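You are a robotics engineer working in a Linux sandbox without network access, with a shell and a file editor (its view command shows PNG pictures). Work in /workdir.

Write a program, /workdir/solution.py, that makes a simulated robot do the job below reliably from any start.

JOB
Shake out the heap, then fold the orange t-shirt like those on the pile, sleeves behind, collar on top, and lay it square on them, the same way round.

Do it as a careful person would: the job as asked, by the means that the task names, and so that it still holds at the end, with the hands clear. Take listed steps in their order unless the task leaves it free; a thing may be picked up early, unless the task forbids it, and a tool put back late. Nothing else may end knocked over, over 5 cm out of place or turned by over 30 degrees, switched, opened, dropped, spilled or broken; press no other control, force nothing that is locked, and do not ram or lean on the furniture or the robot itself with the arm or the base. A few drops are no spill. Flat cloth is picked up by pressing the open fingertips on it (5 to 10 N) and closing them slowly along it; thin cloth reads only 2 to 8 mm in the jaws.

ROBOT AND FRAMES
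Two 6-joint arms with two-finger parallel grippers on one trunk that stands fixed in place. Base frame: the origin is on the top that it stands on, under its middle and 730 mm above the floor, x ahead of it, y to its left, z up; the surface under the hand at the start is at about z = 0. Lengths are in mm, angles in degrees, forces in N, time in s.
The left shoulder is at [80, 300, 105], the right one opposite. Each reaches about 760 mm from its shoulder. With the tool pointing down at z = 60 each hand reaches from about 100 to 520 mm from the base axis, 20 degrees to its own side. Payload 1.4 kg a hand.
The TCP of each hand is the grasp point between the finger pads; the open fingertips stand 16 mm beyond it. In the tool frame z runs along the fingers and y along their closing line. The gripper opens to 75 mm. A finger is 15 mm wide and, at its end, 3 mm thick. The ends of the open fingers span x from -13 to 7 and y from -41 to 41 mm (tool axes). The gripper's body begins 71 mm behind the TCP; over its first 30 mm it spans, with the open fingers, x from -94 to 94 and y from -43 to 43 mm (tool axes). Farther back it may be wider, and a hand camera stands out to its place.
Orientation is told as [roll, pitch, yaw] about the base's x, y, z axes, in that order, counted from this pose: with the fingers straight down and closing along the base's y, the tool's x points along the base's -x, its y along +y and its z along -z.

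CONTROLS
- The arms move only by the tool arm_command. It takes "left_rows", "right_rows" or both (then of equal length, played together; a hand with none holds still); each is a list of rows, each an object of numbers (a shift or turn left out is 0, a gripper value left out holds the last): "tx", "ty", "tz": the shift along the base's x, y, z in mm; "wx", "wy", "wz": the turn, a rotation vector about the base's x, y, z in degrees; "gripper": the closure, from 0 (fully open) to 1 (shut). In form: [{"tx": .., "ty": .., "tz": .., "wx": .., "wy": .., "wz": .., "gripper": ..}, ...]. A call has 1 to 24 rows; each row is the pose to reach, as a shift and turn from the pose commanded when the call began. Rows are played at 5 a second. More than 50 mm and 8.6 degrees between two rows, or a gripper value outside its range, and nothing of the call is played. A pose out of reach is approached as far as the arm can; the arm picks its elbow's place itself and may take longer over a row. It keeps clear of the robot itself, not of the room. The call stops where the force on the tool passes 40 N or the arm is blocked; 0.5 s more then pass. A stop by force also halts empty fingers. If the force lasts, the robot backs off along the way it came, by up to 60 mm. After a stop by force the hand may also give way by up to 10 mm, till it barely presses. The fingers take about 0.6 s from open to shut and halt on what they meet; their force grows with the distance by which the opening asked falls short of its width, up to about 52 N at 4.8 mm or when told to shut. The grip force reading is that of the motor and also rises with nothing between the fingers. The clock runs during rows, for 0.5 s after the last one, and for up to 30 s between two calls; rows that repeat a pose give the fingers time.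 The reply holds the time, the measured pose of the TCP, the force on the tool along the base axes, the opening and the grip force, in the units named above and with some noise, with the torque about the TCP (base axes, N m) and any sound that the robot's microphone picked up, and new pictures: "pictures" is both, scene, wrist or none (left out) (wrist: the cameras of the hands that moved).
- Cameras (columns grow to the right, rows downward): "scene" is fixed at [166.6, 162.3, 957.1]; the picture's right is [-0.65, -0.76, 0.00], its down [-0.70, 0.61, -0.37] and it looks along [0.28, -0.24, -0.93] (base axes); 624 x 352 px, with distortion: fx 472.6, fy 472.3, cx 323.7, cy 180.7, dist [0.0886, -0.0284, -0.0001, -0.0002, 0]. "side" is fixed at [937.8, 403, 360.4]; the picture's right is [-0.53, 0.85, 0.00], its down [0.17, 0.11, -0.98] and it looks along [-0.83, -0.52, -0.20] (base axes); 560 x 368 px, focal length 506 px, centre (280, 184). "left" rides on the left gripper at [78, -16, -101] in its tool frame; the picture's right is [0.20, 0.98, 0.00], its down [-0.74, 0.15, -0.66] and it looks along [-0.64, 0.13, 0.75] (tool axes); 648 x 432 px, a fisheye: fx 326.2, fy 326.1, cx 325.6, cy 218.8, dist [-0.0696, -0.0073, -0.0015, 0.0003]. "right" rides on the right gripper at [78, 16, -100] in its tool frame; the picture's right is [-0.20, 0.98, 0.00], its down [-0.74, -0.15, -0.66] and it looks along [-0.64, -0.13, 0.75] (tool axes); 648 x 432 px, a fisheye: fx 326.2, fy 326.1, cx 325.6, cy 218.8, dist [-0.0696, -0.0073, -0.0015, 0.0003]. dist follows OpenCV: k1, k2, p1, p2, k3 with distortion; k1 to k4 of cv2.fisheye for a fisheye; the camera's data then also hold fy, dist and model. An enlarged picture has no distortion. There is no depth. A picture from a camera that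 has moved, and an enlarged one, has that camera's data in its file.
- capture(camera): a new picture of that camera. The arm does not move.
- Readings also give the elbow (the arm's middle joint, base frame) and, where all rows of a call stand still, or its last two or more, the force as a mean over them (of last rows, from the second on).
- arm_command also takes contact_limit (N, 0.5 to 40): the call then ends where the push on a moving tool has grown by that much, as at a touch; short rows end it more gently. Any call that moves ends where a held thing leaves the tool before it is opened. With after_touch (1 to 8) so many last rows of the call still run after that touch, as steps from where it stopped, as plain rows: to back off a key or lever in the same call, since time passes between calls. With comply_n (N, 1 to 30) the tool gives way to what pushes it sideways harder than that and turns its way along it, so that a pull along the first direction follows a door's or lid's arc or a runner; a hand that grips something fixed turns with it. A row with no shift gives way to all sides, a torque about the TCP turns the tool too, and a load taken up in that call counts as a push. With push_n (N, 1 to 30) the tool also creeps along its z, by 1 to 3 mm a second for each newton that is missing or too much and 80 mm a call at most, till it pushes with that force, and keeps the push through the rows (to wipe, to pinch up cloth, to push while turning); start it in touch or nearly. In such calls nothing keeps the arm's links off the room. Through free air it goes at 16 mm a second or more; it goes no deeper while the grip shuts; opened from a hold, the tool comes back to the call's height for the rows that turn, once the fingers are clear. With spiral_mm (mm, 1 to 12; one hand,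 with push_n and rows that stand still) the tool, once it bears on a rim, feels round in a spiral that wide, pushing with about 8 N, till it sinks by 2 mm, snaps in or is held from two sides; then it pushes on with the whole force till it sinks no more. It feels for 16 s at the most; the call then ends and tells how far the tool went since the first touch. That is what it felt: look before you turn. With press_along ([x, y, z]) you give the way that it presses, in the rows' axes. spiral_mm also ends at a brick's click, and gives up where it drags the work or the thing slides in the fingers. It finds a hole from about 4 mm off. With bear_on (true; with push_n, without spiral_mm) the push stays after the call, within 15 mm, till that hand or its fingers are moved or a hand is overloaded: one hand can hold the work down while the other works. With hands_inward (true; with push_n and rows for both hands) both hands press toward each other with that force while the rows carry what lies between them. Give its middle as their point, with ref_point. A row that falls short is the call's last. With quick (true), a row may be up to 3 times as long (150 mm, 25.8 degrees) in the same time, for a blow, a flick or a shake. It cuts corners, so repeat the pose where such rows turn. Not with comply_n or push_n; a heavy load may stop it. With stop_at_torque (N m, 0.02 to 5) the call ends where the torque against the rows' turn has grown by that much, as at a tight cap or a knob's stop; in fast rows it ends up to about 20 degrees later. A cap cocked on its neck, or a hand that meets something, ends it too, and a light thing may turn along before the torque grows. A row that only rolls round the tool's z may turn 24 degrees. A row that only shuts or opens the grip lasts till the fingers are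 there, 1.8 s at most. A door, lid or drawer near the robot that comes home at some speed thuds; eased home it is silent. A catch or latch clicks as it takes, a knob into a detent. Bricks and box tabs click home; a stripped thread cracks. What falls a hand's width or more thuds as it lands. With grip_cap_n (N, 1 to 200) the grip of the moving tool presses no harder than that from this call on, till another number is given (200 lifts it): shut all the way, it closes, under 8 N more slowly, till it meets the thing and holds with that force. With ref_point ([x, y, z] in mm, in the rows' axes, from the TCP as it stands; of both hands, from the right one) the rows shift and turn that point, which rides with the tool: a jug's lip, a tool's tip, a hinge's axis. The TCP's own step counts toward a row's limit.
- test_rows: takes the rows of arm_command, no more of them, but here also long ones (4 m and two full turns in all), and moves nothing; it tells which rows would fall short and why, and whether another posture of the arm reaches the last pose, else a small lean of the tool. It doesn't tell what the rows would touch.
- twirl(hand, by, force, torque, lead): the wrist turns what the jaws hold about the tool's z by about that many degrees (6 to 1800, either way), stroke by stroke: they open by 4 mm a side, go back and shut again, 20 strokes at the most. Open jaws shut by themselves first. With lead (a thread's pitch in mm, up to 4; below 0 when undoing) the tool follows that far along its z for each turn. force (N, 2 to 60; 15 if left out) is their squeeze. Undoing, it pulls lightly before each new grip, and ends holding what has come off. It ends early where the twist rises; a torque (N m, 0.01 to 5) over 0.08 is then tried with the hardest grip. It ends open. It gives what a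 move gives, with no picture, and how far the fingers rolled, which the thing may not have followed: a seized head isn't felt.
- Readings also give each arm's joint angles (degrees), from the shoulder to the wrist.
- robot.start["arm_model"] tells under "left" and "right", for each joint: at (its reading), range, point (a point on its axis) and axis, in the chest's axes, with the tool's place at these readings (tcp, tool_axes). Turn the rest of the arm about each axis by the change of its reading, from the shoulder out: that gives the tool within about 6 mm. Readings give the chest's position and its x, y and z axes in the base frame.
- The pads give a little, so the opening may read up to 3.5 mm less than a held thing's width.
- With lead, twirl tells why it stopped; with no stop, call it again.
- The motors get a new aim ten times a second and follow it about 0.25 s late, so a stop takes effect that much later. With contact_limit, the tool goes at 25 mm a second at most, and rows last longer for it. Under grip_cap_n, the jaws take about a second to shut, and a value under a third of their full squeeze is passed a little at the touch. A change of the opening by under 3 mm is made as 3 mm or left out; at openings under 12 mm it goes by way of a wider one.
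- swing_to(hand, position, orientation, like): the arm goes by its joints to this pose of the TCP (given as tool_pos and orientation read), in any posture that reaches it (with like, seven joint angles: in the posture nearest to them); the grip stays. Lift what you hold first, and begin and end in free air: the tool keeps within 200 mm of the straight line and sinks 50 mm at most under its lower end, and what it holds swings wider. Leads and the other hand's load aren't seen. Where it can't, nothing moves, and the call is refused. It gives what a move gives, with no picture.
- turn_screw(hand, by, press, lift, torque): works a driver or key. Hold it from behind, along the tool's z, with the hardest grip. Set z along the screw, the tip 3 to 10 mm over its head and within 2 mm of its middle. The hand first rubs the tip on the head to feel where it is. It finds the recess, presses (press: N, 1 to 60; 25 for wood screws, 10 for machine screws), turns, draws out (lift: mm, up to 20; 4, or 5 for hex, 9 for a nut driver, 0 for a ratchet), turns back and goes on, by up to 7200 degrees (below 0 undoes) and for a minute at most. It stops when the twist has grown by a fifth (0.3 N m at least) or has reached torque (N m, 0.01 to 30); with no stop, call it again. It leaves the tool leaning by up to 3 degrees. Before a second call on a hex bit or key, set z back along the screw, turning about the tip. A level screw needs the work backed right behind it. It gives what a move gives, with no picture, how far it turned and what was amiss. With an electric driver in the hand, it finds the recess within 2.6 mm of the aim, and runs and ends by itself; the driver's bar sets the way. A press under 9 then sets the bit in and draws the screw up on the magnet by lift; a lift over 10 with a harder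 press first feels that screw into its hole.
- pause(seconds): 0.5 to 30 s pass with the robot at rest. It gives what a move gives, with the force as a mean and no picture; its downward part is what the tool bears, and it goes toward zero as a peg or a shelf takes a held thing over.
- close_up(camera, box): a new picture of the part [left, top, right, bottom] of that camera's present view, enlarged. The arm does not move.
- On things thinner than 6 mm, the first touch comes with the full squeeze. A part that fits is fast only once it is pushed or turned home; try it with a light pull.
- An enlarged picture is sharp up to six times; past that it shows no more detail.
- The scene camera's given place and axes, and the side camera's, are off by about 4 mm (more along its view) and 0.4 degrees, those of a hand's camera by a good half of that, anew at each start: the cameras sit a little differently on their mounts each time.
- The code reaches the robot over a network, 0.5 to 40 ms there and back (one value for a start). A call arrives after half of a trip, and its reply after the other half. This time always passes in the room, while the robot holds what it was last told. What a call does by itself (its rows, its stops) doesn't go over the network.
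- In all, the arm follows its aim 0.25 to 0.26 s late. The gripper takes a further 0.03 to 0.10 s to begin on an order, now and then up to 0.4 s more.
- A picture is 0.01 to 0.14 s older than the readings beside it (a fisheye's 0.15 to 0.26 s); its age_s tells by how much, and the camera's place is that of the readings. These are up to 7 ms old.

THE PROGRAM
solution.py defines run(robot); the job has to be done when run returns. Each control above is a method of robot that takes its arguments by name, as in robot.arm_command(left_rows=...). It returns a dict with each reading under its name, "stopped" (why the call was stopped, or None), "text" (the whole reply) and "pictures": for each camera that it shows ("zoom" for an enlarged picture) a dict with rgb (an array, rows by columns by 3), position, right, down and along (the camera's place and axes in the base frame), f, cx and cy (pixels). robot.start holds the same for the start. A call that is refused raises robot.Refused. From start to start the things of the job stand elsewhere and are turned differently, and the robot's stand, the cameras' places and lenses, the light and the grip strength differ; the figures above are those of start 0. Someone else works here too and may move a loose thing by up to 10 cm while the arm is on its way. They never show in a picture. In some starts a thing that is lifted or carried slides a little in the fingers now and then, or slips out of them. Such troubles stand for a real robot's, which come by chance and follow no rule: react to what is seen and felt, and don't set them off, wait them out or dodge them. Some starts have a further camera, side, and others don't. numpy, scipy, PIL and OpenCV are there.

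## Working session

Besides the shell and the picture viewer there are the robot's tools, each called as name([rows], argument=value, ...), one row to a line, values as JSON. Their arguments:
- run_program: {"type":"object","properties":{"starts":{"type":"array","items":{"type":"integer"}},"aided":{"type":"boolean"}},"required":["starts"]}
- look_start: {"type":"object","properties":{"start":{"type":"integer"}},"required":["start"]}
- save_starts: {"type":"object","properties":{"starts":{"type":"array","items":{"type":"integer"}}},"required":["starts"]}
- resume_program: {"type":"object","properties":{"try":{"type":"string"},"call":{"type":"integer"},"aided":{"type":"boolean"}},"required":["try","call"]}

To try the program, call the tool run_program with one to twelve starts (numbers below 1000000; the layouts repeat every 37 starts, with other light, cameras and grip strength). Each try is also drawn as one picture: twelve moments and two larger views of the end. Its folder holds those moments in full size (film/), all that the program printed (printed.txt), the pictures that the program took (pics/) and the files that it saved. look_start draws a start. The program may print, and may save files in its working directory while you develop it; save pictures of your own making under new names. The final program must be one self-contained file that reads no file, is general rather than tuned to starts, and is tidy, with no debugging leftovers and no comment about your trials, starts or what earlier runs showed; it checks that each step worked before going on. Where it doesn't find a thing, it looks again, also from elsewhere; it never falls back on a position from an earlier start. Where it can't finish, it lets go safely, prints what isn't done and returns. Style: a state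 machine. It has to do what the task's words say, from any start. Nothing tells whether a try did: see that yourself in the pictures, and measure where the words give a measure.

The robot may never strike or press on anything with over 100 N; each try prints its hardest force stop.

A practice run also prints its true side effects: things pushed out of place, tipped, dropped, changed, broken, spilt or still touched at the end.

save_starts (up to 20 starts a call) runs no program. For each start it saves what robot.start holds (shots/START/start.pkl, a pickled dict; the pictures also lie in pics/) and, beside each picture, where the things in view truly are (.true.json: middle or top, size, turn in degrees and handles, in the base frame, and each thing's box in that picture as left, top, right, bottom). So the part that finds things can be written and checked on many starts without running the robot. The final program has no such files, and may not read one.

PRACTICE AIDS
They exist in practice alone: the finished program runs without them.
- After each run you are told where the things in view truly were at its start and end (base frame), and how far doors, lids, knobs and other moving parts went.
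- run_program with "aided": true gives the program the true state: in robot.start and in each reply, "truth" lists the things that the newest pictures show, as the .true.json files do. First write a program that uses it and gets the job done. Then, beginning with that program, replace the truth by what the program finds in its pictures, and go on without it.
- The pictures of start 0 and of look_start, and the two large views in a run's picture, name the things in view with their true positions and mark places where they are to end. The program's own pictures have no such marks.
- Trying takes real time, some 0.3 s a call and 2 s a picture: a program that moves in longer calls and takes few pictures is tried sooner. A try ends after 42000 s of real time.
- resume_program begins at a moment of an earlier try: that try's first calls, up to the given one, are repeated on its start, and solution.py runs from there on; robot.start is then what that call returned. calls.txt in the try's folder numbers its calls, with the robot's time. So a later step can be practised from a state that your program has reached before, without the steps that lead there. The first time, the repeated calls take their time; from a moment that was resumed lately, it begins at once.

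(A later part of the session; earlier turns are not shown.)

```bash
cd /workdir/dev; cat src/j_job.py
```

```text
# ---------------------------------------------------------------- the job

HEM_SPAN = 283.0


class State(Enum):
    SURVEY = "the things have not been found"
    SHAKE_OUT = "the shirt is not shaken out flat"
    FOLD_SIDES = "the shirt's sides are not folded in"
    FOLD_IN_HALF = "the shirt is not folded in half"
    SMOOTH = "the collar does not lie flat"
    STACK = "the shirt is not on the pile"
    SQUARE_UP = "the shirt does not lie neatly on the pile"
    LEFT_UNTIDY = "the shirt is folded and on the pile, but not neatly"
    DONE = "nothing is left to do"


# How often each state may be gone through.
PATIENCE = {State.SURVEY: 9, State.SHAKE_OUT: 70, State.FOLD_SIDES: 70, State.FOLD_IN_HALF: 14, State.SMOOTH: 30,
            State.STACK: 30, State.SQUARE_UP: 60}


def start_over(reason):
    print(f"Starting over, because {reason}.")
    return State.SHAKE_OUT


class Hold(Enum):
    """What the shirt was held by when it was last laid down."""
    NONE, TIPS, HEM, HEM_TO_SWAP = range(4)


class Job:
    """The state machine. Each state looks at what the last one left, acts at most once and names the next state."""

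    def __init__(self, robot):
        self.rig, self.table = Rig(robot), Table()
        self.eyes, self.hands = Eyes(self.rig), Hands(self.rig, self.table)
        self.visits = dict.fromkeys(State, 0)
        self.around = None          # points round the place where the shirt should be
        self.sight = None           # the last look, if nothing has been touched since
        self.pile = self.body = self.fold = None
        self.hold, self.lane, self.held_ends = Hold.NONE, None, None
        self.hem_holds = self.flat_lays = self.tucks = self.brushes = self.relays = 0    # in a row
        self.rounds = 0

    # The states

    def survey(self):
        views = []
        for hand in HANDS:
            views += self.eyes.survey(hand, jitter=2.0 * (self.visits[State.SURVEY] - 1))
            if calibrate(self.rig, hand, views) < 8:
                raise Setback("a camera does not find the robot's feet")
        self.eyes.learn_colours(views)
        mosaic = self.table.chart(self.eyes, views)
        shirt, pile = (self.table.grid.outline((mosaic.share(colour) > 0.6) & (self.table.inland > 0))
                       for colour in (is_orange, is_blue))
        if shirt is None:
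            raise Setback("the shirt is not in sight")
        self.around, self.sight = shirt, None
        if not (self.pile and self.covers_pile(shirt)):
            if pile is None:
                raise Setback("the pile is not in sight")
            self.pile = find_pile(self.eyes, pile)
        return State.SHAKE_OUT

    def shake_out(self):
        sight = self.look()
        if self.table.has_changed(sight) and self.visits[State.SURVEY] < 4:
            return State.SURVEY
        if self.hold is Hold.HEM_TO_SWAP and self.spread_by_hem(self.held_corners(sight)[::-1]):
            return State.SHAKE_OUT
        if hem := self.find_hem(sight):
            self.body, self.tucks = trace_body(sight, sight.midline(hem, 30.0, 190.0)), 0
            if self.ready_to_fold():
                return State.FOLD_SIDES
            by_hem = self.hem_holds < (4 if self.body.sleeve_reach() > 24.0 else 2)
            if self.turn_face_down(sight, hem) if by_hem else self.spread_by_sleeves():
                return State.SHAKE_OUT
        if not self.spread_by_tips(sight, self.tip_pairs(sight)):
            self.fetch(sight)
        return State.SHAKE_OUT

    def fold_sides(self):
        self.body = trace_body(self.look(5.0), self.body.frame)
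        if not self.body.is_stretched() or self.tucks > 8:
            return start_over("the sides have not folded in cleanly")
        tip = next_tuck(self.body)
        if tip is None:
            return State.FOLD_IN_HALF
        plan = plan_tuck(self.hands, self.body, tip)
        self.hold, self.hem_holds, self.flat_lays = Hold.NONE, 0, 0
        if not plan:
            return start_over("a side is out of reach")
        self.tucks += 1
        self.make(plan, GENTLE)
        return State.FOLD_SIDES

    def fold_in_half(self):
        self.body = trace_body(self.look(5.0), self.body.frame)
        if not self.body.is_strip():
            return start_over("the sides are not folded in evenly")
        plan = plan_double(self.hands, self.body)
        if not plan:
            return start_over("the shoulders are out of reach")
        self.make(plan, CARRYING)
        self.expect_packet(self.body.frame.ahead(WAIST + 60.0).turned(180.0))
        self.brushes = 0
        return State.SMOOTH

    def smooth(self):
        packet = trace_packet(self.look(10.0), self.fold)
        self.fold = packet.frame
        worthwhile = self.brushes < (3 if packet.shortfall() > 16.0 else 1) and packet.sight.shows_print()
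        if plan := worthwhile and packet.is_ruffled() and plan_brush(self.hands, self.fold, 23.0 - 4.0 * self.brushes):
            self.sight, self.brushes = None, self.brushes + 1
            self.hands.brush(plan)
            return State.SMOOTH
        return State.STACK

    def stack(self):
        packet = trace_packet(self.look(10.0), self.fold)
        if self.covers_pile(packet.sight.points):
            return State.SQUARE_UP
        if not packet.is_sound():
            return start_over(f"the folded shirt ({packet.length:.0f} by {packet.width:.0f} mm) is not like the others")
        self.look_at_pile()
        for planner in (plan_carry, plan_ferry) if self.pile.origin[0] > 220.0 else (plan_ferry,):
            if plan := planner(self.hands, packet, self.pile):
                self.around = np.vstack([self.around, self.pile.place(CORNERS * FOLDED_HALF)])
                self.rounds, self.relays = self.rounds + 1, 0
                self.make(plan, CARRYING, LANDING)
                return State.SQUARE_UP
            if plan := plan_slide(self.hands, packet, self.pile, planner):
                stroke, self.sight = next(iter(plan.values())).stroke, None
                self.hands.brush(plan)
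                self.expect_packet(Frame(stroke.way[-1, :2], stroke.across[-1] - 90.0).ahead(-HOLD))
                return State.SMOOTH
        self.table.awkward_lanes.append(self.lane)
        return start_over("there is no way to the pile from here")

    def square_up(self):
        stacked = inspect_pile(self.eyes, self.pile)
        self.around = stacked.sight.outline
        if moved := follow_pile(stacked.sight.mosaic, self.pile):
            self.pile = moved
            return start_over("the pile has moved")
        print(stacked.report())
        if not stacked.is_folded():
            return start_over("the shirt has come undone")
        pulls = {edge: stacked.pull(edge)[0] for edge in range(4) if edge != COLLAR_EDGE}
        for edge in sorted(pulls, key=pulls.get, reverse=True):
            helpful = stacked.flaw() > 0.85 + 0.03 * self.relays and pulls[edge] > 6.0 and self.relays < 4
            if plan := helpful and plan_relay(self.hands, stacked, edge):
                self.relays += 1
                self.make(plan, CREEP)
                return State.SQUARE_UP
        if stacked.flaw() < min(0.9 + 0.04 * self.rounds, 1.0):
            return State.DONE
        can_redo = all(self.visits[state] < 0.8 * limit for state, limit in PATIENCE.items())
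        return start_over(State.SQUARE_UP.value) if can_redo else State.LEFT_UNTIDY

    # Their parts

    def expect_packet(self, fold):
        self.fold, self.around = fold, fold.ahead(FOLDED_HALF[0]).place(CORNERS * FOLDED_HALF)

    def covers_pile(self, points):
        return (np.abs(self.pile.local(points)) < FOLDED_HALF + 10.0).all(1).any()

    def look_at_pile(self):
        before, self.pile = self.pile, find_pile(self.eyes, self.pile.place(CORNERS * FOLDED_HALF))
        if norm(self.pile.origin - before.origin) > 30.0:
            self.survey()

    def look(self, z=3.0):
        self.sight = self.sight or look_at_shirt(self.eyes, self.around, z)
        self.around = self.sight.outline
        return self.sight

    def make(self, plan, pace, landing=0):
        self.sight = None
        self.hands.pinch(plan)
        self.hands.carry(plan, pace, landing)

    def find_hem(self, sight):
        """The hem's frame or None. It is expected where it was held or hung lowest; elsewhere it has to fit better."""
        searches = [(None, 7.0)]
        if self.hold in (Hold.HEM, Hold.TIPS):
            held = Frame(self.held_ends.mean(0), self.lane.bearing)
            searches.insert(0, (held if self.hold is Hold.HEM else held.ahead(300.0).turned(180.0), 10.5))
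        for near, tolerance in searches:
            hem, misfit = sight.find(HEM_END, near)
            if misfit < tolerance:
                return hem
        return None

    def ready_to_fold(self):
        body = self.body
        trunk = body.frame.place(Grid([[20.0, -125.0], [body.length - 50.0, 125.0]], 0.0, 10.0).points)
        flat = body.is_stretched() and body.sight.grid.sample(body.sight.depth, trunk).min() > -8.0
        if not flat or body.collar_misfit > 7.0 or body.sight.shows_print():
            return False
        self.flat_lays += 1
        if body.sleeve_reach() < 24.0 / self.flat_lays or body.length < LENGTH - 8.0 - 8.0 * self.flat_lays:
            return False
        clear = self.table.grid.sample(self.table.room, trunk).min() > 0.0
        tucks = (plan_tuck(self.hands, body, cuff) for cuff in body.cuffs())
        if clear and plan_double(self.hands, body) and all(tucks):
            return True
        if self.hold is Hold.HEM:
            self.table.awkward_lanes.append(self.lane)
        return False

    def pinch_place(self, sight, tip, radius=36.0):
        """A place for a pinch near a point of the outline, with the height of what bears it; NaN if that is unsure."""
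        point = sight.within(tip, radius)
        on_pile = self.pile.place(np.clip(self.pile.local(point), 22.0 - FOLDED_HALF, FOLDED_HALF - 22.0))
        if norm(on_pile - point) < (90.0 if sight.grid.sample(sight.depth, on_pile) > 0.0 else 30.0):
            return at_height(on_pile, PILE_TOP)
        distances = norm(sight.points - point) + 1000.0 * (self.table.grid.sample(self.table.room, sight.points) < 12.0)
        return at_height(sight.points[distances.argmin()], 0.0 if distances.min() < 45.0 else np.nan)

    def held_corners(self, sight):
        outward = unit(self.held_ends - self.held_ends.mean(0)) - 0.6 * heading(self.lane.bearing)
        return np.array([self.pinch_place(sight, sight.tip_near(*pair), 32.0) for pair in zip(self.held_ends, outward)])

    def tip_pairs(self, sight):
        """What hung lowest with each point held before, and then the pairs of tips that lie farthest apart."""
        pairs = sorted(itertools.combinations(sight.tips(), 2), key=lambda pair: -norm(pair[0] - pair[1]))
        if self.hold is not Hold.TIPS:
            return pairs
        lowest = sight.outline[(sight.outline @ heading(self.lane.bearing)).argmax()]
        return [(lowest, sight.tip_near(end, end - sight.points.mean(0))) for end in self.held_ends] + pairs

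    def lay(self, hold, plan, lane, newer_first=HANDS):
        self.sight, self.lane = None, lane
        self.hands.pinch(plan)
        self.hold = Hold.NONE
        self.around = [lane.place(hand, 460.0, out, 0.0)[:2] for hand in HANDS for out in (0.0, 390.0)]
        if hold is Hold.HEM_TO_SWAP:
            self.hands.carry(plan, 60.0)
        else:
            spread(self.hands, plan, lane, HEM_SPAN if hold is Hold.HEM else 520.0, hold is Hold.HEM)
        self.hold, self.held_ends = hold, np.array([self.hands.tip(hand)[:2] for hand in newer_first])

    def turn_face_down(self, sight, hem):
        """Hold the hem so that the shirt comes to lie face down, or else prepare that hold."""
        corners = np.array([self.pinch_place(sight, sight.nearest(hem.place([-5.0, side * 160.0])), 32.0)
                            for side in ((-1, 1) if sight.shows_print() else (1, -1))])
        if self.spread_by_hem(corners):
            return True
        if not sight.shows_print() and self.body.length < LENGTH - 45.0:
            return self.spread_by_hem(corners[::-1])
        if found := plan_swap(self.hands, corners[::-1]):
            self.hem_holds = 0
            self.lay(Hold.HEM_TO_SWAP, *found)
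        return bool(found)

    def spread_by_hem(self, corners):
        if found := self.hands.misses < 3 and plan_spread(self.hands, corners, HEM_SPAN, FLAT_SHAPE):
            self.lay(Hold.HEM, *found)
            self.hem_holds += 1
        return bool(found)

    def spread_by_sleeves(self):
        return self.spread_by_tips(self.body.sight, [self.body.frame.place(self.body.cuffs(ARMPIT + 50.0))])

    def spread_by_tips(self, sight, pairs):
        for pair in pairs[self.hands.misses // 2:][:10]:
            points = np.array([self.pinch_place(sight, tip) for tip in pair])
            order = min((1, -1), key=lambda o: abs(facing_of(points[::o])))
            apart = norm(points[0] - points[1])
            if found := apart > 110.0 and plan_spread(self.hands, points[::order], max(380.0, apart), LOOSE_SHAPE):
                self.hem_holds = 0
                self.lay(Hold.TIPS, *found, HANDS[::order])
                return True
        return False

    def fetch(self, sight):
        lane = next(find_lanes(self.table, 380.0, LOOSE_SHAPE))
        for tip in self.rig.random.permutation(sight.outline)[:20]:
            point = self.pinch_place(sight, tip, 50.0)
            hand = min(HANDS, key=lambda h: abs(norm(point[:2] - NOMINAL[h].foot[:2]) - 300.0))
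            if plan := plan_fetch(self.hands, hand, point, lane):
                self.hold = Hold.NONE
                self.around = np.vstack([self.around, plan[hand].stroke.way[-7:, :2]])
                self.make(plan, 70.0)
                return
        raise Setback("the shirt is out of reach")

    def run(self):
        steps = {State.SURVEY: self.survey, State.SHAKE_OUT: self.shake_out, State.FOLD_SIDES: self.fold_sides,
                 State.FOLD_IN_HALF: self.fold_in_half, State.SMOOTH: self.smooth, State.STACK: self.stack,
                 State.SQUARE_UP: self.square_up}
        state = State.SURVEY
        while self.visits[state] < PATIENCE.get(state, 0):
            self.visits[state] += 1
            try:
                state = steps[state]()
                self.hands.misses = 0
            except Setback as setback:
                print(f"Looking again, because {setback}.")
                self.sight = None
                with suppress(Setback):
                    self.hands.set_down()
                self.hands.misses += 1
                state = State.SURVEY if isinstance(setback, Lost) else state
        with suppress(Setback):
            self.rig.park()
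        if state is not State.DONE:
            print(f"Not done: {state.value}.")


def run(robot):
    Job(robot).run()
```

```bash
cd /workdir; ls; ls -d tries/096* runs/096* 2>/dev/null; ls dev | tr '\n' ' '; cat dev/build.py; cat dev/trace.py 2>/dev/null | head -120
```

```text
dev
log.txt
pics
runs
shots
solution.py
start0
runs/096_start263
runs/096_start265
runs/096_start267
runs/096_start270
runs/096_start272
runs/096_start278
runs/096_start280
runs/096_start283
runs/096_start284
runs/096_start291
runs/096_start293
runs/096_start294
ba.py ba16.pkl ba2.py ba28.pkl ba31.pkl ba8.pkl balls.pkl build.py cal12.pkl cal20.pkl cal25.pkl cal3.pkl cal31.pkl cal33.pkl cal4.pkl cal6.pkl cam.py cf0.py cf1.py cf2.py cf3.py col.py coll.pkl coll2.pkl e1.py e2.py e3.py e4.py e5.py e6.py ed.py f1.py f2.py f3.py f4.py f5.py fake.py fin.py fl.py g1.py g2.py g3.py g4.py g5.py g6.py gl.py h1.py h2.py h3.py hook.py hv.py k1.py kin0.py last.py last.sh ld.py lib0.py look.py look2.py m.png m0.png m0.py m1.png m1.py m12.png m2.py m24.png m3.py m36.png m4.py m5.py m6.py mk.py mont.py mont2.py pk.py pool.pkl pool.py pool2.pkl r.sh rows.py s2.py sh.sh src src_v1 src_v10 src_v11 src_v12 src_v13 src_v14 src_v2 src_v3 src_v4 src_v5 src_v6 src_v7 src_v8 src_v9 sum.py surv.py survey.txt t.py t1.py t10.py t11.py t12.py t13.py t14.py t15.py t16.py t17.py t18.py t19.py t2.py t20.py t21.py t22.py t23.py t24.py t25.py t26.py t27.py t28.py t29.py t3.py t30.py t31.py t32.py t33.py t34.py t35.py t36.py t37.py t38.py t39.py t4.py t40.py t41.py t42.py t43.py t44.py t45.py t46.py t47.py t48.py t49.py t5.py t50.py t51.py t52.py t53.py t54.py t55.py t56.py t57.py t58.py t6.py t7.py t8.py t9.py tcal.py tfake.py trace.py tres.py x0.py x1.py x2.py """build.py EXPERIMENT [RUN whose survey is embedded]"""
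import sys,glob,pickle,zlib,base64,numpy as np
src=''.join(open(f).read() for f in sorted(glob.glob('/workdir/dev/src/*.py')))
if len(sys.argv)>1: src+=open('/workdir/dev/hook.py').read()+''.join(open(f'/workdir/dev/{e}.py').read() for e in sys.argv[1].split(','))
if len(sys.argv)>2:
    S=pickle.load(open(f'/workdir/runs/{sys.argv[2]}/survey.pkl','rb')); L=lambda v:np.asarray(v).tolist()
    D=dict(pictures={h:{k:L(v) for k,v in S['start']['pictures'][h].items() if k!='rgb'} for h in('left','right')},truth=S['truth'],pose={k:L(v) for k,v in S['start'].items() if k.endswith(('tool_pos','orientation'))},errors={h:L(e) for h,e in S['errors'].items()},colour={h:L(e) for h,e in S['colour'].items()},
        table={k:np.clip(v,-200,200).astype('i2').tobytes() for k,v in S['table'].items()})
    src+='STATE = %r\n'%base64.b85encode(zlib.compress(pickle.dumps(D,4),9))
open('/workdir/solution.py','w').write(src.rstrip('\n')+'\n')
# ======== tracing of the real job
TAG = ['']; PEND = []
def flush_look(marks=(), lines=(), tag=''):
    if PEND:
        eyes, s, call, extra = PEND.pop(); n, SPY[0].n = SPY[0].n, call
        save_sight(SPY[0], eyes, s, '%d #%d %s %s' % (NLOOK[0], call, TAG[0], tag), marks, list(lines) + extra); SPY[0].n = n
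def wrapped(owner, name):
    def deco(f):
        old = owner[name] if isinstance(owner, dict) else getattr(owner, name)
        def new(*a, **k): return f(old, *a, **k)
        owner.__setitem__(name, new) if isinstance(owner, dict) else setattr(owner, name, new)
    return deco
@wrapped(globals(), 'look_at_shirt')
def _(old, eyes, around, z=3.0, colour=is_orange):
    flush_look(); s = old(eyes, around, z, colour)
    if colour is is_orange: PEND.append((eyes, s, SPY[0].n, []))
    return s
@wrapped(globals(), 'find_pile')
def _(old, *a):
    f = old(*a); p = SPY[0].truth.get('folded blue t-shirt')
    log('PILE', R0(f.origin), round(f.bearing, 1), p and ('truth at', R0(f.local(p['centre'])), round(wrap(p['yaw'] - 90 - f.bearing), 1))); return f
@wrapped(globals(), 'trace_body')
def _(old, *a):
    b = old(*a); log('BODY', R0(b.frame.origin), round(b.frame.bearing), 'len %.0f k %.1f' % (b.length, b.collar_misfit), R0(b.edges(1)[::2]), R0(b.edges(-1)[::2]))
    if PEND: PEND[0][3].extend(b.frame.place([[0, k], [b.length, k]]) for k in (HALF_STRIP, -HALF_STRIP))
    return b
@wrapped(Hands, 'pinch')
def _(old, self, plan, *a):
    flush_look([o.stroke.way[0] for o in plan.values()]); log('PINCH', brief(plan), [int(np.ravel(r.stroke.slant)[0]) for r in plan.values()]); return old(self, plan, *a)
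@wrapped(Hands, 'brush')
def _(old, self, plan, *a):
    flush_look([o.stroke.way[0] for o in plan.values()]); log('BRUSH', brief(plan)); return old(self, plan, *a)
@wrapped(Table, 'chart')
def _(old, self, eyes, views):
    m = old(self, eyes, views); robot = SPY[0]
    pickle.dump(dict(start=dict(robot.start), views=pack(views), truth=dict(robot.truth), errors=errors_of(eyes.rig), colour=eyes.table_colour, table={k: v for k, v in self.__dict__.items() if isinstance(v, np.ndarray)}), open('survey.pkl', 'wb'))
    return m
@wrapped(Mosaic, '__init__')
def _(old, self, eyes, views, *a): self.views = list(views); old(self, eyes, views, *a)
@wrapped(globals(), 'trace_packet')
def _(old, *a):
    p = old(*a); log('PACKET', R0(p.frame.origin), round(p.frame.bearing, 1), R0([p.length, p.width]), 'short %.0f' % p.shortfall(), 'fill %.2f' % (p.sight.area / p.length / p.width)); return p
@wrapped(globals(), 'inspect_pile')
def _(old, eyes, pile):
    flush_look(); k = old(eyes, pile); PEND.append((eyes, k.sight, SPY[0].n, [pile.place((CORNERS * FOLDED_HALF)[[0, 1, 2, 3, 0]])])); T = SPY[0].truth.get('orange t-shirt')
    log('OVERHANG far,left,near,right', R0(k.overhang), 'b', R0(k.bulges), 'skew %.0f fill %.2f collar %.0f %.1f sh %.0f cr %.2f flaw %.2f' % (k.skew, k.fill, k.collar_aside, k.collar_misfit, k.collar_shortfall, k.creasing, k.flaw()), k.is_folded(), T and T['top_z']); log('NOTE pulls', [(int(k.pull(e)[0]), int(k.pull(e)[1][1])) for e in (0, 1, 3)], R0(k.edges[1, ::2]), R0(k.edges[3, ::-2])); log('LACKS', T and (R0(np.c_[pile.local(np.array(T['own_corners'])), np.array(T['own_corners'])[:, 2]]), R0(pile.local(T['neck'])))); return k
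@wrapped(Hands, 'plan_onward')
def _(old, self, ways, across=0.0, **m):
    r = old(self, ways, across, **m)
    if 'wipe' in m: log('LAYDOWN span %.0f' % norm(ways['left'][0] - ways['right'][0]), R0((ways['left'][-1] + ways['right'][-1]) / 2), 'run %.0f' % norm((ways['left'][0] - ways['left'][-1])[:2]), 'pull %.0f' % ((self.rig.lag('left') - self.rig.lag('right'))[:2] @ heading(across + 90.)), bool(r))
    return r
def traced(name):
    @wrapped(Job, name)
    def _(old, self, *a):
        if not a:
            if time.time() - SPY[0].t0 > CAP: raise Halt('time')
        TAG[0] = name; t0 = time.process_time()
        try: r = old(self, *a)
        except Setback as e: log('SETBACK', name, e); raise
        if not a and r.name.lower() != name: log('STATE', name, '->', r.name, 'call', SPY[0].n, 't %.0f real %.0f cpu %.1f' % (SPY[0].t, time.time() - SPY[0].t0, time.process_time() - t0))
        return r
for _n in 'survey shake_out fold_sides fold_in_half smooth stack square_up turn_face_down spread_by_hem spread_by_tips fetch'.split(): traced(_n)
def main(robot): Job(robot).run()
```

```bash
cd /workdir/dev; cat src/h_fold.py; sed -n 150,318p src/g_shirt.py
```

```text
# ---------------------------------------------------------------- folding

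def arc(start, end, height):
    phase = np.linspace(0.0, np.pi, 9)
    share = 0.35 * (1.0 - np.cos(phase)) + 0.3 * phase / np.pi
    return between([start, end], share) + np.outer(height * np.sin(phase), UP)


def next_tuck(body):
    """The point to fold in next, in the body's frame: both sides at the hem, then the sleeves."""
    for stretch, side in itertools.product(((42.0, 50.0), (ARMPIT, np.inf)), (1, -1)):
        tip = body.outermost(side, *stretch)
        if side * tip[1] > HALF_STRIP + 32.0:
            return tip
    return None


def plan_tuck(hands, body, tip):
    """A plan to turn a point of the edge over the fold line."""
    side, strokes = np.sign(tip[1]), []
    inward = -side * heading(body.frame.bearing + 90.0)
    for inset in np.arange(10.0, 60.0, 8.0) + 4.0 * min(hands.misses, 2):
        start, radius = body.frame.place(tip) + inset * inward, abs(tip[1]) - inset - HALF_STRIP
        end = body.frame.place([tip[0] + 14.0 * (tip[0] > ARMPIT), side * (HALF_STRIP - radius + 2.0)])
        if hands.table.grid.sample(hands.table.room, start - 20.0 * inward) > -4.0:
            stroke = Stroke(arc(at_height(start, 2.0), at_height(end, 15.0), max(0.8 * radius, 15.0)), angle(inward),
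                            opening=40.0, wipe=at_height(20.0 * inward, 0.0))
            strokes += [replace(stroke, leeway=30.0, slant=np.linspace(15.0 * (not hands.misses), -25.0, 9)), stroke]
    return hands.plan_either(*strokes[:4])


def upright(frame, profile):
    """A way in the upright plane along a frame, given as how far ahead and how high its points are."""
    return at_height(frame.place(np.multiply(profile, [1.0, 0.0])), np.transpose(profile)[1])


def plan_double(hands, body):
    """A plan to take the strip by its shoulders and lay them on the hem, which turns it face up.

    The hands first rise steeply, which draws the hem away from the robot, and part a little to keep the collar taut.
    """
    frame, along = body.frame, heading(body.frame.bearing)
    for inset, span in itertools.product((14.0, 28.0, 42.0, 56.0, 76.0), (128.0, 140.0)):
        start = body.sight.reach(frame, [56.0, -56.0]).min() - inset - 5.0 * min(hands.misses, 2)
        end = 2.0 * body.length - start - np.interp(inset, [14.0, 42.0], [306.0, 336.0])
        points = at_height(frame.place([[start, span / 2], [start, -span / 2]]), 3.0)
        top = 190.0 - inset
        way = upright(frame, [[start, 3], [start - 5, 0.35 * top], [start - 10, 0.7 * top], [start - 20, top],
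                              [0.7 * start + 0.3 * end, top + 5], [0.4 * start + 0.6 * end, 0.9 * top],
                              [end + 60, 0.68 * top], [end + 20, 0.4 * top], [end, 26]])
        strokes = abreast(points, way, np.full(9, frame.bearing), np.interp(range(9), [0, 2], [span, span + 16.0]),
                          toe_in=165.0, leeway=45.0, slant=np.interp(range(9), [3, 7], [0.0, -28.0]), strictness=3.0,
                          opening=46.0)
        for side, stroke in zip((1, -1), strokes.values()):
            stroke.wipe = at_height(10.0 * side * left_of(along) - 42.0 * along, 6.0)
        if plan := hands.table.grid.sample(hands.table.inland, points).min() > 22.0 and hands.plan(strokes):
            return plan
    return None


def plan_brush(hands, fold, height):
    """A plan to stroke from the fold over the chest toward the collar, which lays the collar out flat."""
    way = upright(fold, [[65, height], [120, height], [175, height], [225, height + 12.0]])
    return hands.plan_either(*(Stroke(way[:count], fold.bearing + 90.0, 15.0, bank=-20.0, opening=JAWS)
                               for count in (4, 3)))


# ---------------------------------------------------------------- stacking

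LANDING = 3     # the points at the end of a way to the pile that lead down onto it


def plan_carry(hands, packet, pile):
    """A plan for both hands to take the packet by its sides, through all layers, and lay it on the pile.

    The hands land moving ahead, so that the collar end trails. Far out, where the cloth falls short, they aim beyond.
    """
    points = at_height(packet.frame.place(np.c_[[HOLD, HOLD], (packet.flanks - 26.0) * [-1.0, 1.0]]), 3.0)
    raised = upright(Frame(points.mean(0)[:2], facing_of(points)), [[0, 3], [10, 35], [30, 75], [45, 120]])
    outward = heading(NOMINAL[hands_for(pile.origin)[-1]].bearing(pile.origin))
    goal = Frame(pile.origin + np.interp(pile.origin[0], [430.0, 510.0], [0.0, 12.0]) * outward, pile.bearing)
    laid = upright(goal.ahead(packet.length / 2 + 7.0 - HOLD), [[-55, 135], [-38, 107], [-16, 80], [0, 62]])
    way = np.vstack([raised, np.linspace(at_height(raised[-1], laid[0, 2]), laid[0], 5)[1:-1], laid])
    facings = np.interp(range(len(way)), [3, 7], [facing_of(points), pile.bearing])
    strokes = abreast(points, way, facings, norm(points[0] - points[1]), toe_in=90.0, leeway=5.0, strictness=30.0,
                      opening=66.0, press=8.0, thickness=5.5)
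    for side, stroke in zip((1, -1), strokes.values()):
        stroke.bank = side * np.interp(range(len(way)), [0, 4], [-10.0, 15.0])
        stroke.wipe = at_height(-30.0 * heading(stroke.across[-1]), 0.0)
    # Slanting hands leave each other more room, but are less sure to catch the lowest layer.
    limits = np.interp(range(len(way)), [0, 3], [6.0 if hands.misses else 22.0, 38.0])
    for slants in sorted(itertools.product((6.0, 22.0, 38.0), repeat=2), key=sum):
        plan = hands.plan({h: replace(strokes[h], slant=np.minimum(slant, limits)) for h, slant in zip(HANDS, slants)})
        if plan and cost_of(plan) < 45.0:
            return plan
    return None


def plan_swing(hands, ridge, goal):
    """A plan for one hand to pinch up a ridge across a frame, and to swing it round its foot to over another."""
    hand, plans = hands_for(goal.origin)[0], []
    raised = upright(ridge, [[0, 3], [0, 40], [0, 90], [0, 135]])
    for height in (280.0, 250.0, 220.0):
        laid = upright(goal, np.linspace([0, height - 9.0], [0, height], LANDING + 1))
        for swing, rounds in itertools.product(swings(hand, raised[-1], laid[0]), (0.0, 360.0)):
            way = np.vstack([raised, raised[[-1] * 3], swing, laid])
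            outward = NOMINAL[hand].bearing(way)
            twist = (goal.bearing - outward[-1] - ridge.bearing + outward[0]) % 360.0 - rounds
            across = ridge.bearing + outward - outward[0] + np.interp(range(len(way)), [3, 7], [0.0, twist])
            stroke = Stroke(way, across, 5.0, strictness=10.0, opening=70.0, press=10.0, thickness=6.0, level=True)
            plans.append(norm(way[:, :2]).min() > 125.0 and hands.plan({hand: stroke}))
        if plan := cheapest(plan for plan in plans if plan and cost_of(plan) < 45.0):
            return plan
    return None


def plan_ferry(hands, packet, pile):
    """A plan for one hand to take the packet by a ridge across its middle and bring it to the pile.

    The packet hangs like a roof, and would curl under if it were lowered so. It is let go where it can still spread,
    with an allowance for the side to which it hangs once the hand has leant over.
    """
    ridge, goal = packet.frame.ahead(packet.length / 2), pile.ahead(10.0).turned(180.0)
    if plan := plan_swing(hands, ridge, goal):
        route = next(iter(plan.values()))
        first, last = route.arm.pose(route.postures[[2, -4]])[1]
        return plan_swing(hands, ridge, Frame(goal.origin + 44.0 * (last @ first.T @ UP)[:2], goal.bearing)) or plan
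    return None


def plan_slide(hands, packet, pile, plan_onward):
    """A plan to slide the packet, under open fingers, to the nearest place from which there is such a plan onward."""
    middle, share = packet.frame.ahead(HOLD), np.linspace(0.0, 1.0, 6)
    moves = np.array(list(itertools.product(*[np.arange(-150.0, 151.0, 50.0)] * 2, np.arange(-60.0, 61.0, 30.0))))
    goals = [Frame(middle.origin + move[:2], middle.bearing + move[2]) for move in moves[np.argsort(norm(moves))[1:]]]
    spots = Grid(CORNERS * FOLDED_HALF, 0.0, 37.0).spots
    for goal in [g for g in goals if hands.table.grid.sample(hands.table.room, g.place(spots)).min() > 25.0][:60]:
        if plan_onward(hands, replace(packet, frame=goal.ahead(-HOLD)), pile):
            way = at_height(between([middle.origin, goal.origin], share), 4.0)
            # The cloth follows only a part of the hand's turn.
            across = middle.bearing + 90.0 + share * (goal.bearing - middle.bearing) * 1.4
            if plan := hands.plan_either(Stroke(way, across, strictness=20.0, opening=JAWS)):
                return plan
    return None


def plan_relay(hands, stacked, edge):
    """A plan to lift an edge of the shirt on the pile until its creases hang out, and to lay it in its place.

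    The last bit of the way is left to the wipe of the opened fingers.
    """
    frame, height = stacked.pile.turned(90.0 * edge), 100.0 if edge % 2 else 70.0
    lack, start = stacked.pull(edge)
    sideways = np.clip((stacked.overhang[edge - 1] - stacked.overhang[edge - 3]) / 2, -10.0, 10.0)
    shifts = np.outer([0.0, 0.0, 1.0, 1.0, 1.0, 1.0], [0.8 * lack - 14.0, sideways])
    sag = np.outer([0.0, 0.06, 0.45, 0.18, 0.05, 0.0], [height, 0.0])
    way = at_height(frame.place(start + shifts - sag), PILE_TOP + height * np.array([0.03, 0.5, 1.0, 0.65, 0.35, 0.15]))
    stroke = Stroke(way, frame.bearing, 5.0, np.interp(range(6), [2, 4], [-6.0, -26.0]), strictness=10.0,
                    opening=60.0, press=8.0, wipe=at_height(36.0 * heading(frame.bearing), 0.0))
    return hands.plan_either(stroke, replace(stroke, leeway=30.0), replace(stroke, leeway=30.0, wipe=0.3 * stroke.wipe))



    def edges(self, side):
        """How far the cloth reaches to a side, at places from the hem up to the shoulder."""
        return np.array([side * self.outermost(side, u - 4, u + 4)[1] for u in np.linspace(30, self.length - 45, 14)])

    def cuffs(self, low=ARMPIT):
        return np.array([self.outermost(side, low, np.inf) for side in (1, -1)])

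    def sleeve_reach(self):
        """How far the shorter of the sleeves stands out from the trunk."""
        return np.abs(self.cuffs()[:, 1]).min() - HALF_WIDTH

    def is_stretched(self):
        return self.collar_misfit < 9.0 and -42.0 < self.length - LENGTH < 32.0

    def is_strip(self):
        left, right = self.edges(1), self.edges(-1)
        even = (left + right).max() < 190.0 and (left + right)[5:9].mean() > 122.0
        return even and np.abs(left - right)[-6:].mean() < 28.0 and self.is_stretched()


def trace_body(sight, guess):
    """The body near a guessed frame, whether its sides are folded in or not."""
    collar, misfit = sight.find(COLLAR_END, guess.ahead(np.nan_to_num(sight.reach(guess, [0.0])[0])), 5.0)
    frame = guess
    for _ in range(2):
        u, v = frame.local(sight.points).T
        hem = np.percentile(u[np.abs(v - np.median(v)) < 60.0], 1) - 4.0
        band = v[(u > hem + 20.0) & (u < hem + 50.0)]
        edges = np.array([np.percentile(band, 99) + 2.0, 2.0 - np.percentile(band, 1)])
        excess = edges - np.where(edges > (HALF_WIDTH + HALF_STRIP) / 2, HALF_WIDTH, HALF_STRIP)
        origin = frame.place([hem, (excess[0] - excess[1]) / 2])
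        frame = Frame(origin, angle(collar.origin - origin))
    return Body(sight, frame, norm(collar.origin - frame.origin), misfit)


@dataclass
class Packet:
    """The folded shirt on the table: its frame leads from the middle of the fold to the collar."""
    sight: Sight
    frame: Frame
    length: float
    width: float
    flanks: np.ndarray      # how far the cloth reaches to the frame's right and left where the hands will hold it

    def shortfall(self):
        """How much length is missing where the collar stands up or lies turned back."""
        return self.sight.collar_shortfall(self.frame)

    def is_ruffled(self):
        return self.shortfall() > 8.0 or self.length < 216.0

    def is_sound(self):
        square = self.sight.area > 0.8 * self.length * self.width
        return square and 194.0 < self.length < 254.0 and 150.0 < self.width < 207.0 and self.shortfall() < 25.0


def trace_packet(sight, guess):
    """The packet near a guessed frame. Lettering that lies on the fold is taken into its outline."""
    ahead = guess.local(sight.outline)[:, 0]
    fold_end = sight.grid.hull(sight.outline[ahead < ahead.mean()]) & (redness(sight.mosaic.tint) > 0.3)
    sight = Sight(sight.mosaic, sight.mask | fold_end)
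    frame = sight.midline(guess, *np.percentile(guess.local(sight.points)[:, 0], [12, 70]))
    low, high = np.percentile(frame.local(sight.points), [0.2, 99.8], axis=0) + [[-1.0], [1.0]]
    frame = Frame(frame.place([low[0], (low[1] + high[1]) / 2]), frame.bearing)
    flanks = np.ravel([sight.reach(frame.ahead(HOLD).turned(deg), [0.0]) for deg in (-90.0, 90.0)])
    return Packet(sight, frame, *(high - low), flanks)


# ---------------------------------------------------------------- the pile

# A folded shirt, counted from its middle; the frame leads from the collar to the fold.
PILE_RIM = PILE_TOP - 11.0
FOLDED_HALF = np.array([114.0, 94.0])
FOLDED = Pattern(mirrored([[107, 0], [105, 83], [-89, 90], [-103, 60], [-112, 50], [-102, 25], [-99, 0]]))
COLLAR_EDGE = 2
NECK_OPENING = Grid([[-85.0, -30.0], [-40.0, 30.0]], 0.0, 5.0).points
CORNERS = np.array([[1.0, 1.0], [1.0, -1.0], [-1.0, -1.0], [-1.0, 1.0]])


def find_pile(eyes, around):
    """The frame of the pile's top shirt. Its collar shows in the outline, and by being darker than the chest."""
    sight = look_at_shirt(eyes, around, PILE_RIM, is_blue)
    middle, _, bearing = cv2.minAreaRect(sight.outline.astype(np.float32))

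    def doubt(fit):
        neck, chest = (sight.grid.sample(sight.mosaic.tint, fit[0].place(k * NECK_OPENING)).mean() for k in (1, -1))
        return fit[1] + 5.0 * (neck - chest)

    pile, misfit = min((sight.find(FOLDED, Frame(np.array(middle), bearing + a)) for a in (0, 90, 180, 270)), key=doubt)
    if misfit > 7.0:
        raise Setback("the pile is not in plain sight")
    return pile


def follow_pile(mosaic, pile):
    """Where the pile has gone, if its top shirt shows outside its place from under the orange one; else None."""
    blue = mosaic.mask(is_blue)
    if opened(blue & (np.abs(pile.local(mosaic.grid.points)) > FOLDED_HALF + 14.0).any(-1), 2).sum() < 150:
        return None
    evidence = 1.0 * blue - (mosaic.seen & ~blue & ~mosaic.mask(is_orange))
    spots = pile.place(Grid(CORNERS * FOLDED_HALF, -6.0, 6.0).spots)
    shifts = Grid([0.0, 0.0], 120.0, 5.0).spots
    scores = mosaic.grid.sample(evidence, spots + shifts[:, None]).mean(1) - norm(shifts) / 5000.0
    return Frame(pile.origin + shifts[scores.argmax()], pile.bearing)


class Stacked:
    """The shirt on the pile, measured in the pile's frame. Its edges are counted round from the fold."""

    def __init__(self, sight, pile):
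        self.sight, self.pile = sight, pile
        frames = [pile.turned(90.0 * i) for i in range(4)]
        middles = np.array([frame.local(sight.points.mean(0))[1:] for frame in frames])
        asides = middles + np.outer([56.0, 70.0, 56.0, 70.0], np.linspace(-1.0, 1.0, 11))
        reaches = np.nan_to_num([sight.reach(frame, row) for frame, row in zip(frames, asides)])
        outermost = np.array([frame.local(sight.outline)[:, 0].max() for frame in frames])
        self.asides, self.edges = asides, reaches.copy()
        self.edges[COLLAR_EDGE] += outermost[COLLAR_EDGE] - reaches[COLLAR_EDGE].mean() - 3.0
        self.overhang = outermost - np.tile(FOLDED_HALF, 2)
        self.oversize = self.overhang[:2] + self.overhang[2:]
        self.bulges = outermost - np.percentile(reaches, 65, axis=1)
        self.skew = np.degrees(np.mean((reaches[:, 0] - reaches[:, -1]) / np.ptp(asides, axis=1)))
        self.fill = sight.area / np.prod(outermost[:2] + outermost[2:])
        self.creasing = sight.creasing(pile.local(sight.grid.points)[..., 0] > 62.0 - outermost[COLLAR_EDGE])
        self.collar_shortfall = sight.collar_shortfall(frames[COLLAR_EDGE])
        collar, self.collar_misfit = sight.find(COLLAR_END, frames[COLLAR_EDGE].ahead(100.0))
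        neck = (collar.origin + 2.0 * sight.dot().mean(0)) / 3.0 if len(sight.dot()) else collar.origin
        self.collar_aside = pile.local(neck)[1] - (outermost[1] - outermost[3]) / 2

    def lacks(self):
        """How far the points of each edge have to be drawn out. Some of the missing width unrolls by itself."""
        widths = self.edges + np.roll(self.edges, 2, 0)[:, ::-1]
        return widths / 2 - self.edges + 0.25 * np.maximum(2.0 * np.tile(FOLDED_HALF, 2)[:, None] - widths, 0.0)

    def pull(self, edge):
        """How far to draw an edge out, and by which point in its frame: nearer to the end that lacks more."""
        asides, lacks = self.asides[edge], self.lacks()[edge]
        slope = np.polyfit(asides, lacks, 1)[0]
        offset = np.clip(slope * 6000.0 / max(lacks.mean(), 15.0), -50.0, 50.0)
        aside = asides.mean() + offset
        return lacks.mean() + slope * offset, np.array([np.interp(aside, asides, self.edges[edge]), aside])

    def is_folded(self):
        return self.sight.shows_print() and self.oversize.max() < 50.0 and self.lacks().mean(1).max() < 85.0

    def flaw(self):
        """The worst departure from a neat shirt that lies square on the pile, as a share of what is allowed."""
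        lengths = np.abs([*self.overhang, *self.oversize, self.collar_aside, max(self.collar_shortfall, 0.0)]) / 25.0
        return max(*lengths, *self.bulges / [15.0, 15.0, 22.0, 15.0], abs(self.skew) / 9.0, (1.0 - self.fill) / 0.2,
                   self.collar_misfit / 8.0, self.creasing / 0.24)

    def report(self):
        edges = ", ".join(f"{overhang:.0f}" for overhang in self.overhang)
        return (f"The shirt's edges lie {edges} mm beyond the pile's and its collar {self.collar_aside:.0f} mm aside; "
                f"its worst flaw is {self.flaw():.0%} of what is allowed.")


def inspect_pile(eyes, pile):
    """Look down on each edge of the pile, and take the shirt's outline there from that view."""
    corners, outward = pile.place(CORNERS * FOLDED_HALF), heading(pile.bearing + np.arange(0.0, 360.0, 90.0))
    z = PILE_TOP + 8.0
    views = [eyes.look_down(np.linspace(corners[1 - i], corners[-i], 5), outward[i], z) for i in range(4)]
    mosaic = Mosaic(eyes, views, Grid(corners, 150.0, 2.0), z)
    beyond = (mosaic.grid.points - pile.origin) @ outward.T - np.tile(FOLDED_HALF, 2)
    nearest = (np.moveaxis(beyond, -1, 0) - 1000.0 * (mosaic.details == 0)).argmax(0)
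    return Stacked(Sight(mosaic, np.choose(nearest, is_orange(mosaic.tints)) & mosaic.seen), pile)
```

```bash
cd /workdir; cat dev/hook.py; cat dev/x1.py; ls runs/096_start267 | head -30; grep -h -o "out of reach, approached.\{0,400\}" runs/09[0-6]_start*/printed.txt runs/09[0-6]_start*/log.txt 2>/dev/null | cut -c1-420 | head -30
```

```text
# ======== DEV HOOKS
import builtins, pickle, time, traceback, os
LOG = open('log.txt', 'w')
np.set_printoptions(precision=1, suppress=True, linewidth=220, legacy='1.25')
def log(*a): builtins.print(*a, file=LOG, flush=True)
def R0(x): return np.round(np.asarray(x, float)).astype(int).tolist()
class Spy:
    def __init__(s, robot):
        s.r = robot; s.start = robot.start; s.Refused = robot.Refused; s.n = 0; s.t = robot.start['time_s']; s.t0 = time.time(); s.truth = {}; s.note(robot.start)
    def note(s, r):
        for t in r.get('truth', []) or []: s.truth[t['name']] = t
    def __getattr__(s, name):
        def call(**kw):
            if time.time() - s.t0 > CAP + 400: raise Halt('hard cap')
            r = getattr(s.r, name)(**kw); s.n += 1; s.note(r)
            if name == 'arm_command':
                odd = [l for l in r['text'].split('\n') if not l.startswith(('left_', 'right_', 'chest', 'time_s')) and 'joints allow' not in l and 'stops so far' not in l]
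                log('  #%d t=%.1f (+%.1f, %d rows, real %.0f)' % (s.n, r['time_s'], r['time_s'] - s.t, len(kw.get('left_rows') or kw.get('right_rows')), time.time() - s.t0),
                    *['%s %s F%s w%.1f' % (h[0], R0(r[h + '_tool_pos']), R0(r[h + '_contact_force']), r[h + '_width']) for h in HANDS], ('STOPPED %s' % r['stopped']) if r['stopped'] else '', ('ODD %s' % odd) if odd else '')
            s.t = r.get('time_s', s.t)
            return r
        return call
def pack(views): return [(v.hand, cv2.imencode('.jpg', v.rgb[..., ::-1], [1, 97, cv2.IMWRITE_JPEG_SAMPLING_FACTOR, cv2.IMWRITE_JPEG_SAMPLING_FACTOR_444])[1], v.joints) for v in views]
def top(im): return np.ascontiguousarray(np.swapaxes(im, 0, 1)[::-1, ::-1, ::-1]).clip(0, 255).astype('u1')
def errors_of(rig): return {h: a.errors for h, a in rig.arms.items()}
NLOOK = [0]
def save_sight(robot, eyes, sight, tag='', marks=(), lines=()):
    n = NLOOK[0]; NLOOK[0] += 1; t = robot.truth.get('orange t-shirt')
    log('LOOK', n, tag, 'call', robot.n, 'area %.0f' % sight.area, t and {k: R0(t[k]) if k != 'lies_open' else t[k] for k in ('own_corners', 'neck', 'top_z', 'lies_open') if k in t})
    pickle.dump(dict(views=pack(sight.mosaic.views), outline=sight.outline, truth=dict(robot.truth), errors=errors_of(eyes.rig), colour=eyes.table_colour, tag=tag, call=robot.n), open('look%02d.pkl' % n, 'wb'))
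    im = (np.exp(sight.mosaic.tint) * [140, 168, 146] * sight.mosaic.seen[..., None]).clip(0, 255).astype('u1')
    for l in lines: cv2.polylines(im, [(sight.grid.cells(l) * 8).astype('i4')], False, (255, 255, 255), 1, 16, 3)
    for i, m in enumerate(marks): cv2.circle(im, tuple(sight.grid.cells(m).astype(int).tolist()), 4, ((0, 0, 255), (0, 255, 0), (0, 0, 0))[min(i, 2)], -1)
    c = sight.grid.cells((sight.outline.min(0) + sight.outline.max(0)) / 2); im = top(cv2.getRectSubPix(im, (300, 300), tuple(np.round(c) + .5)))
    cv2.putText(im, tag, (3, 294), 0, 0.42, (0, 0, 0), 1, 16); cv2.imwrite('v%02d.jpg' % n, im, [1, 93])
def resumed(robot):
    import zlib, base64
    S = pickle.loads(zlib.decompress(base64.b85decode(STATE)))
    robot.start = dict(robot.start, pictures=S['pictures']); robot.truth = {**S['truth'], **robot.truth}
    rig = Rig(robot); rig.cameras = {h: Camera(dict(S['pose'], pictures=S['pictures']), h) for h in HANDS}; rig.arms = {h: Arm(h, np.array(e)) for h, e in S['errors'].items()}; eyes = Eyes(rig); eyes.table_colour = {h: np.array(c) for h, c in S['colour'].items()}
    rig.opening = {h: 0.0 if rig.width(h) < 15 else rig.width(h) for h in HANDS}
    table = Table(); table.__dict__.update({k: np.frombuffer(v, 'i2').reshape(table.grid.shape).astype(bool if k == 'bare' else float) for k, v in S['table'].items()})
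    return rig, eyes, table, Hands(rig, table)
NSNAP = [0]
def snap(robot, cams=('scene', 'side')):
    for c in cams:
        try: cv2.imwrite('p%02d_%s.jpg' % (NSNAP[0], c), robot.capture(camera=c)['pictures'][c]['rgb'][..., ::-1])
        except Exception: pass
    NSNAP[0] += 1
def att(r, i):
    k = np.nanargmin(np.abs(r.choices[i] - r.postures[i]).sum(1)); return (int(wrap(TWIST[k] - 90, 180)), int(LEAN[k]), int(ROLL[k]))
def brief(plan): return plan and [(h[0], att(r, 2), att(r, -4), round(float(r.cost), 1)) for h, r in plan.items()]
class Halt(Exception): pass
CAP = 600; SPY = [None]
def flush_look(): pass
def run(robot):
    SPY[0] = robot = Spy(robot)
    try: main(robot)
    except Halt as e: log('HALT', e)
    except Exception: log(traceback.format_exc())
    flush_look()
CAP = 5800
@wrapped(Job, 'square_up')
def _(old, self):
    r = old(self)
    if r is not State.SQUARE_UP: snap(SPY[0])
    if r is State.SHAKE_OUT and time.time() - SPY[0].t0 > CAP - 2200: raise Halt('checked')
    return r
calls.txt
film
film.png
log.txt
look00.pkl
look01.pkl
look02.pkl
look03.pkl
look04.pkl
look05.pkl
look06.pkl
look07.pkl
look08.pkl
look09.pkl
look10.pkl
look11.pkl
look12.pkl
look13.pkl
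look14.pkl
look15.pkl
look16.pkl
look17.pkl
look18.pkl
look19.pkl
look20.pkl
look21.pkl
look22.pkl
look23.pkl
look24.pkl
look25.pkl
out of reach, approached as far as the arm can: row 1 (row 1: the arm can't take that pose from this posture; short by 0.0 mm and 4.0 degrees)"]
out of reach, approached as far as the arm can: row 1 (row 1: the arm can't take that pose from this posture; short by 0.0 mm and 4.0 degrees)"]
out of reach, approached as far as the arm can: row 1 (row 1: the arm can't take that pose from this posture; short by 0.0 mm and 4.0 degrees)"]
```

```bash
cd /workdir; grep -H "ODD" runs/0[7-9]*_start*/log.txt | grep -v "held thing" | sed 's/ l \[.*ODD/ ODD/' | cut -c1-330 | grep -i "short\|reach" | tail -40; echo; grep -h -o "ODD .*" runs/09[0-6]*_start*/log.txt | sed 's/[0-9.]\+/N/g' | sort | uniq -c | sort -rn | head -30 | cut -c1-300
```

```text
runs/089_start210/log.txt:  #249 t=426.7 (+2.0, 20 rows, real 3568) ODD ["left hand out of reach, approached as far as the arm can: row 5 (row 5: the arm would meet the robot's body; short by 15.0 mm and 3.0 degrees)"]
runs/089_start210/log.txt:  #253 t=434.4 (+1.5, 18 rows, real 3626) ODD ["left hand out of reach, approached as far as the arm can: row 1 (row 1: the arm would meet the robot's body; short by 3.0 mm and 1.0 degrees)"]
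runs/089_start215/log.txt:  #282 t=496.0 (+0.9, 22 rows, real 4481) ODD ["right hand out of reach, approached as far as the arm can: row 2 (row 2: the arm would meet the robot's body; short by 33.0 mm and 3.0 degrees)"]
runs/089_start215/log.txt:  #284 t=498.4 (+1.4, 18 rows, real 4484) ODD ["right hand out of reach, approached as far as the arm can: row 1 (row 1: the arm would meet the robot's body; short by 3.0 mm and 1.0 degrees)"]
runs/089_start215/log.txt:  #285 t=500.0 (+1.6, 11 rows, real 4485) ODD ["right hand out of reach, approached as far as the arm can: row 4 (row 4: the arm would meet the robot's body; short by 6.0 mm and 3.0 degrees)", "stopped in row 4 (right hand): the arm was blocked (arm near the robot's body); the commanded pose is now the 
runs/096_start267/log.txt:  #362 t=641.7 (+1.3, 10 rows, real 3026) ODD ["left hand out of reach, approached as far as the arm can: row 1 (row 1: the arm can't take that pose from this posture; short by 0.0 mm and 4.0 degrees)"]
runs/096_start291/log.txt:  #97 t=119.5 (+1.4, 8 rows, real 470) ODD ["left hand out of reach, approached as far as the arm can: row 1 (row 1: the arm can't take that pose from this posture; short by 0.0 mm and 4.0 degrees)"]
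runs/096_start294/log.txt:  #305 t=531.9 (+1.4, 8 rows, real 2627) ODD ["right hand out of reach, approached as far as the arm can: row 1 (row 1: the arm can't take that pose from this posture; short by 0.0 mm and 4.0 degrees)"]

      5 ODD ['stopped in row N (right hand): the held thing left the tool; the commanded pose is now the measured one']
      3 ODD ['stopped in row N (left hand): the force on the tool passed its limit at N N (the readings are from after the stop); the commanded pose is now the measured one']
      2 ODD ['stopped in row N (left hand): the held thing left the tool; the commanded pose is now the measured one']
      2 ODD ["left hand out of reach, approached as far as the arm can: row N (row N: the arm can't take that pose from this posture; short by N mm and N degrees)"]
      1 ODD ['stopped in row N (right hand): the force on the tool passed its limit at N N (the readings are from after the stop); the commanded pose is now the measured one']
      1 ODD ["right hand out of reach, approached as far as the arm can: row N (row N: the arm can't take that pose from this posture; short by N mm and N degrees)"]
```

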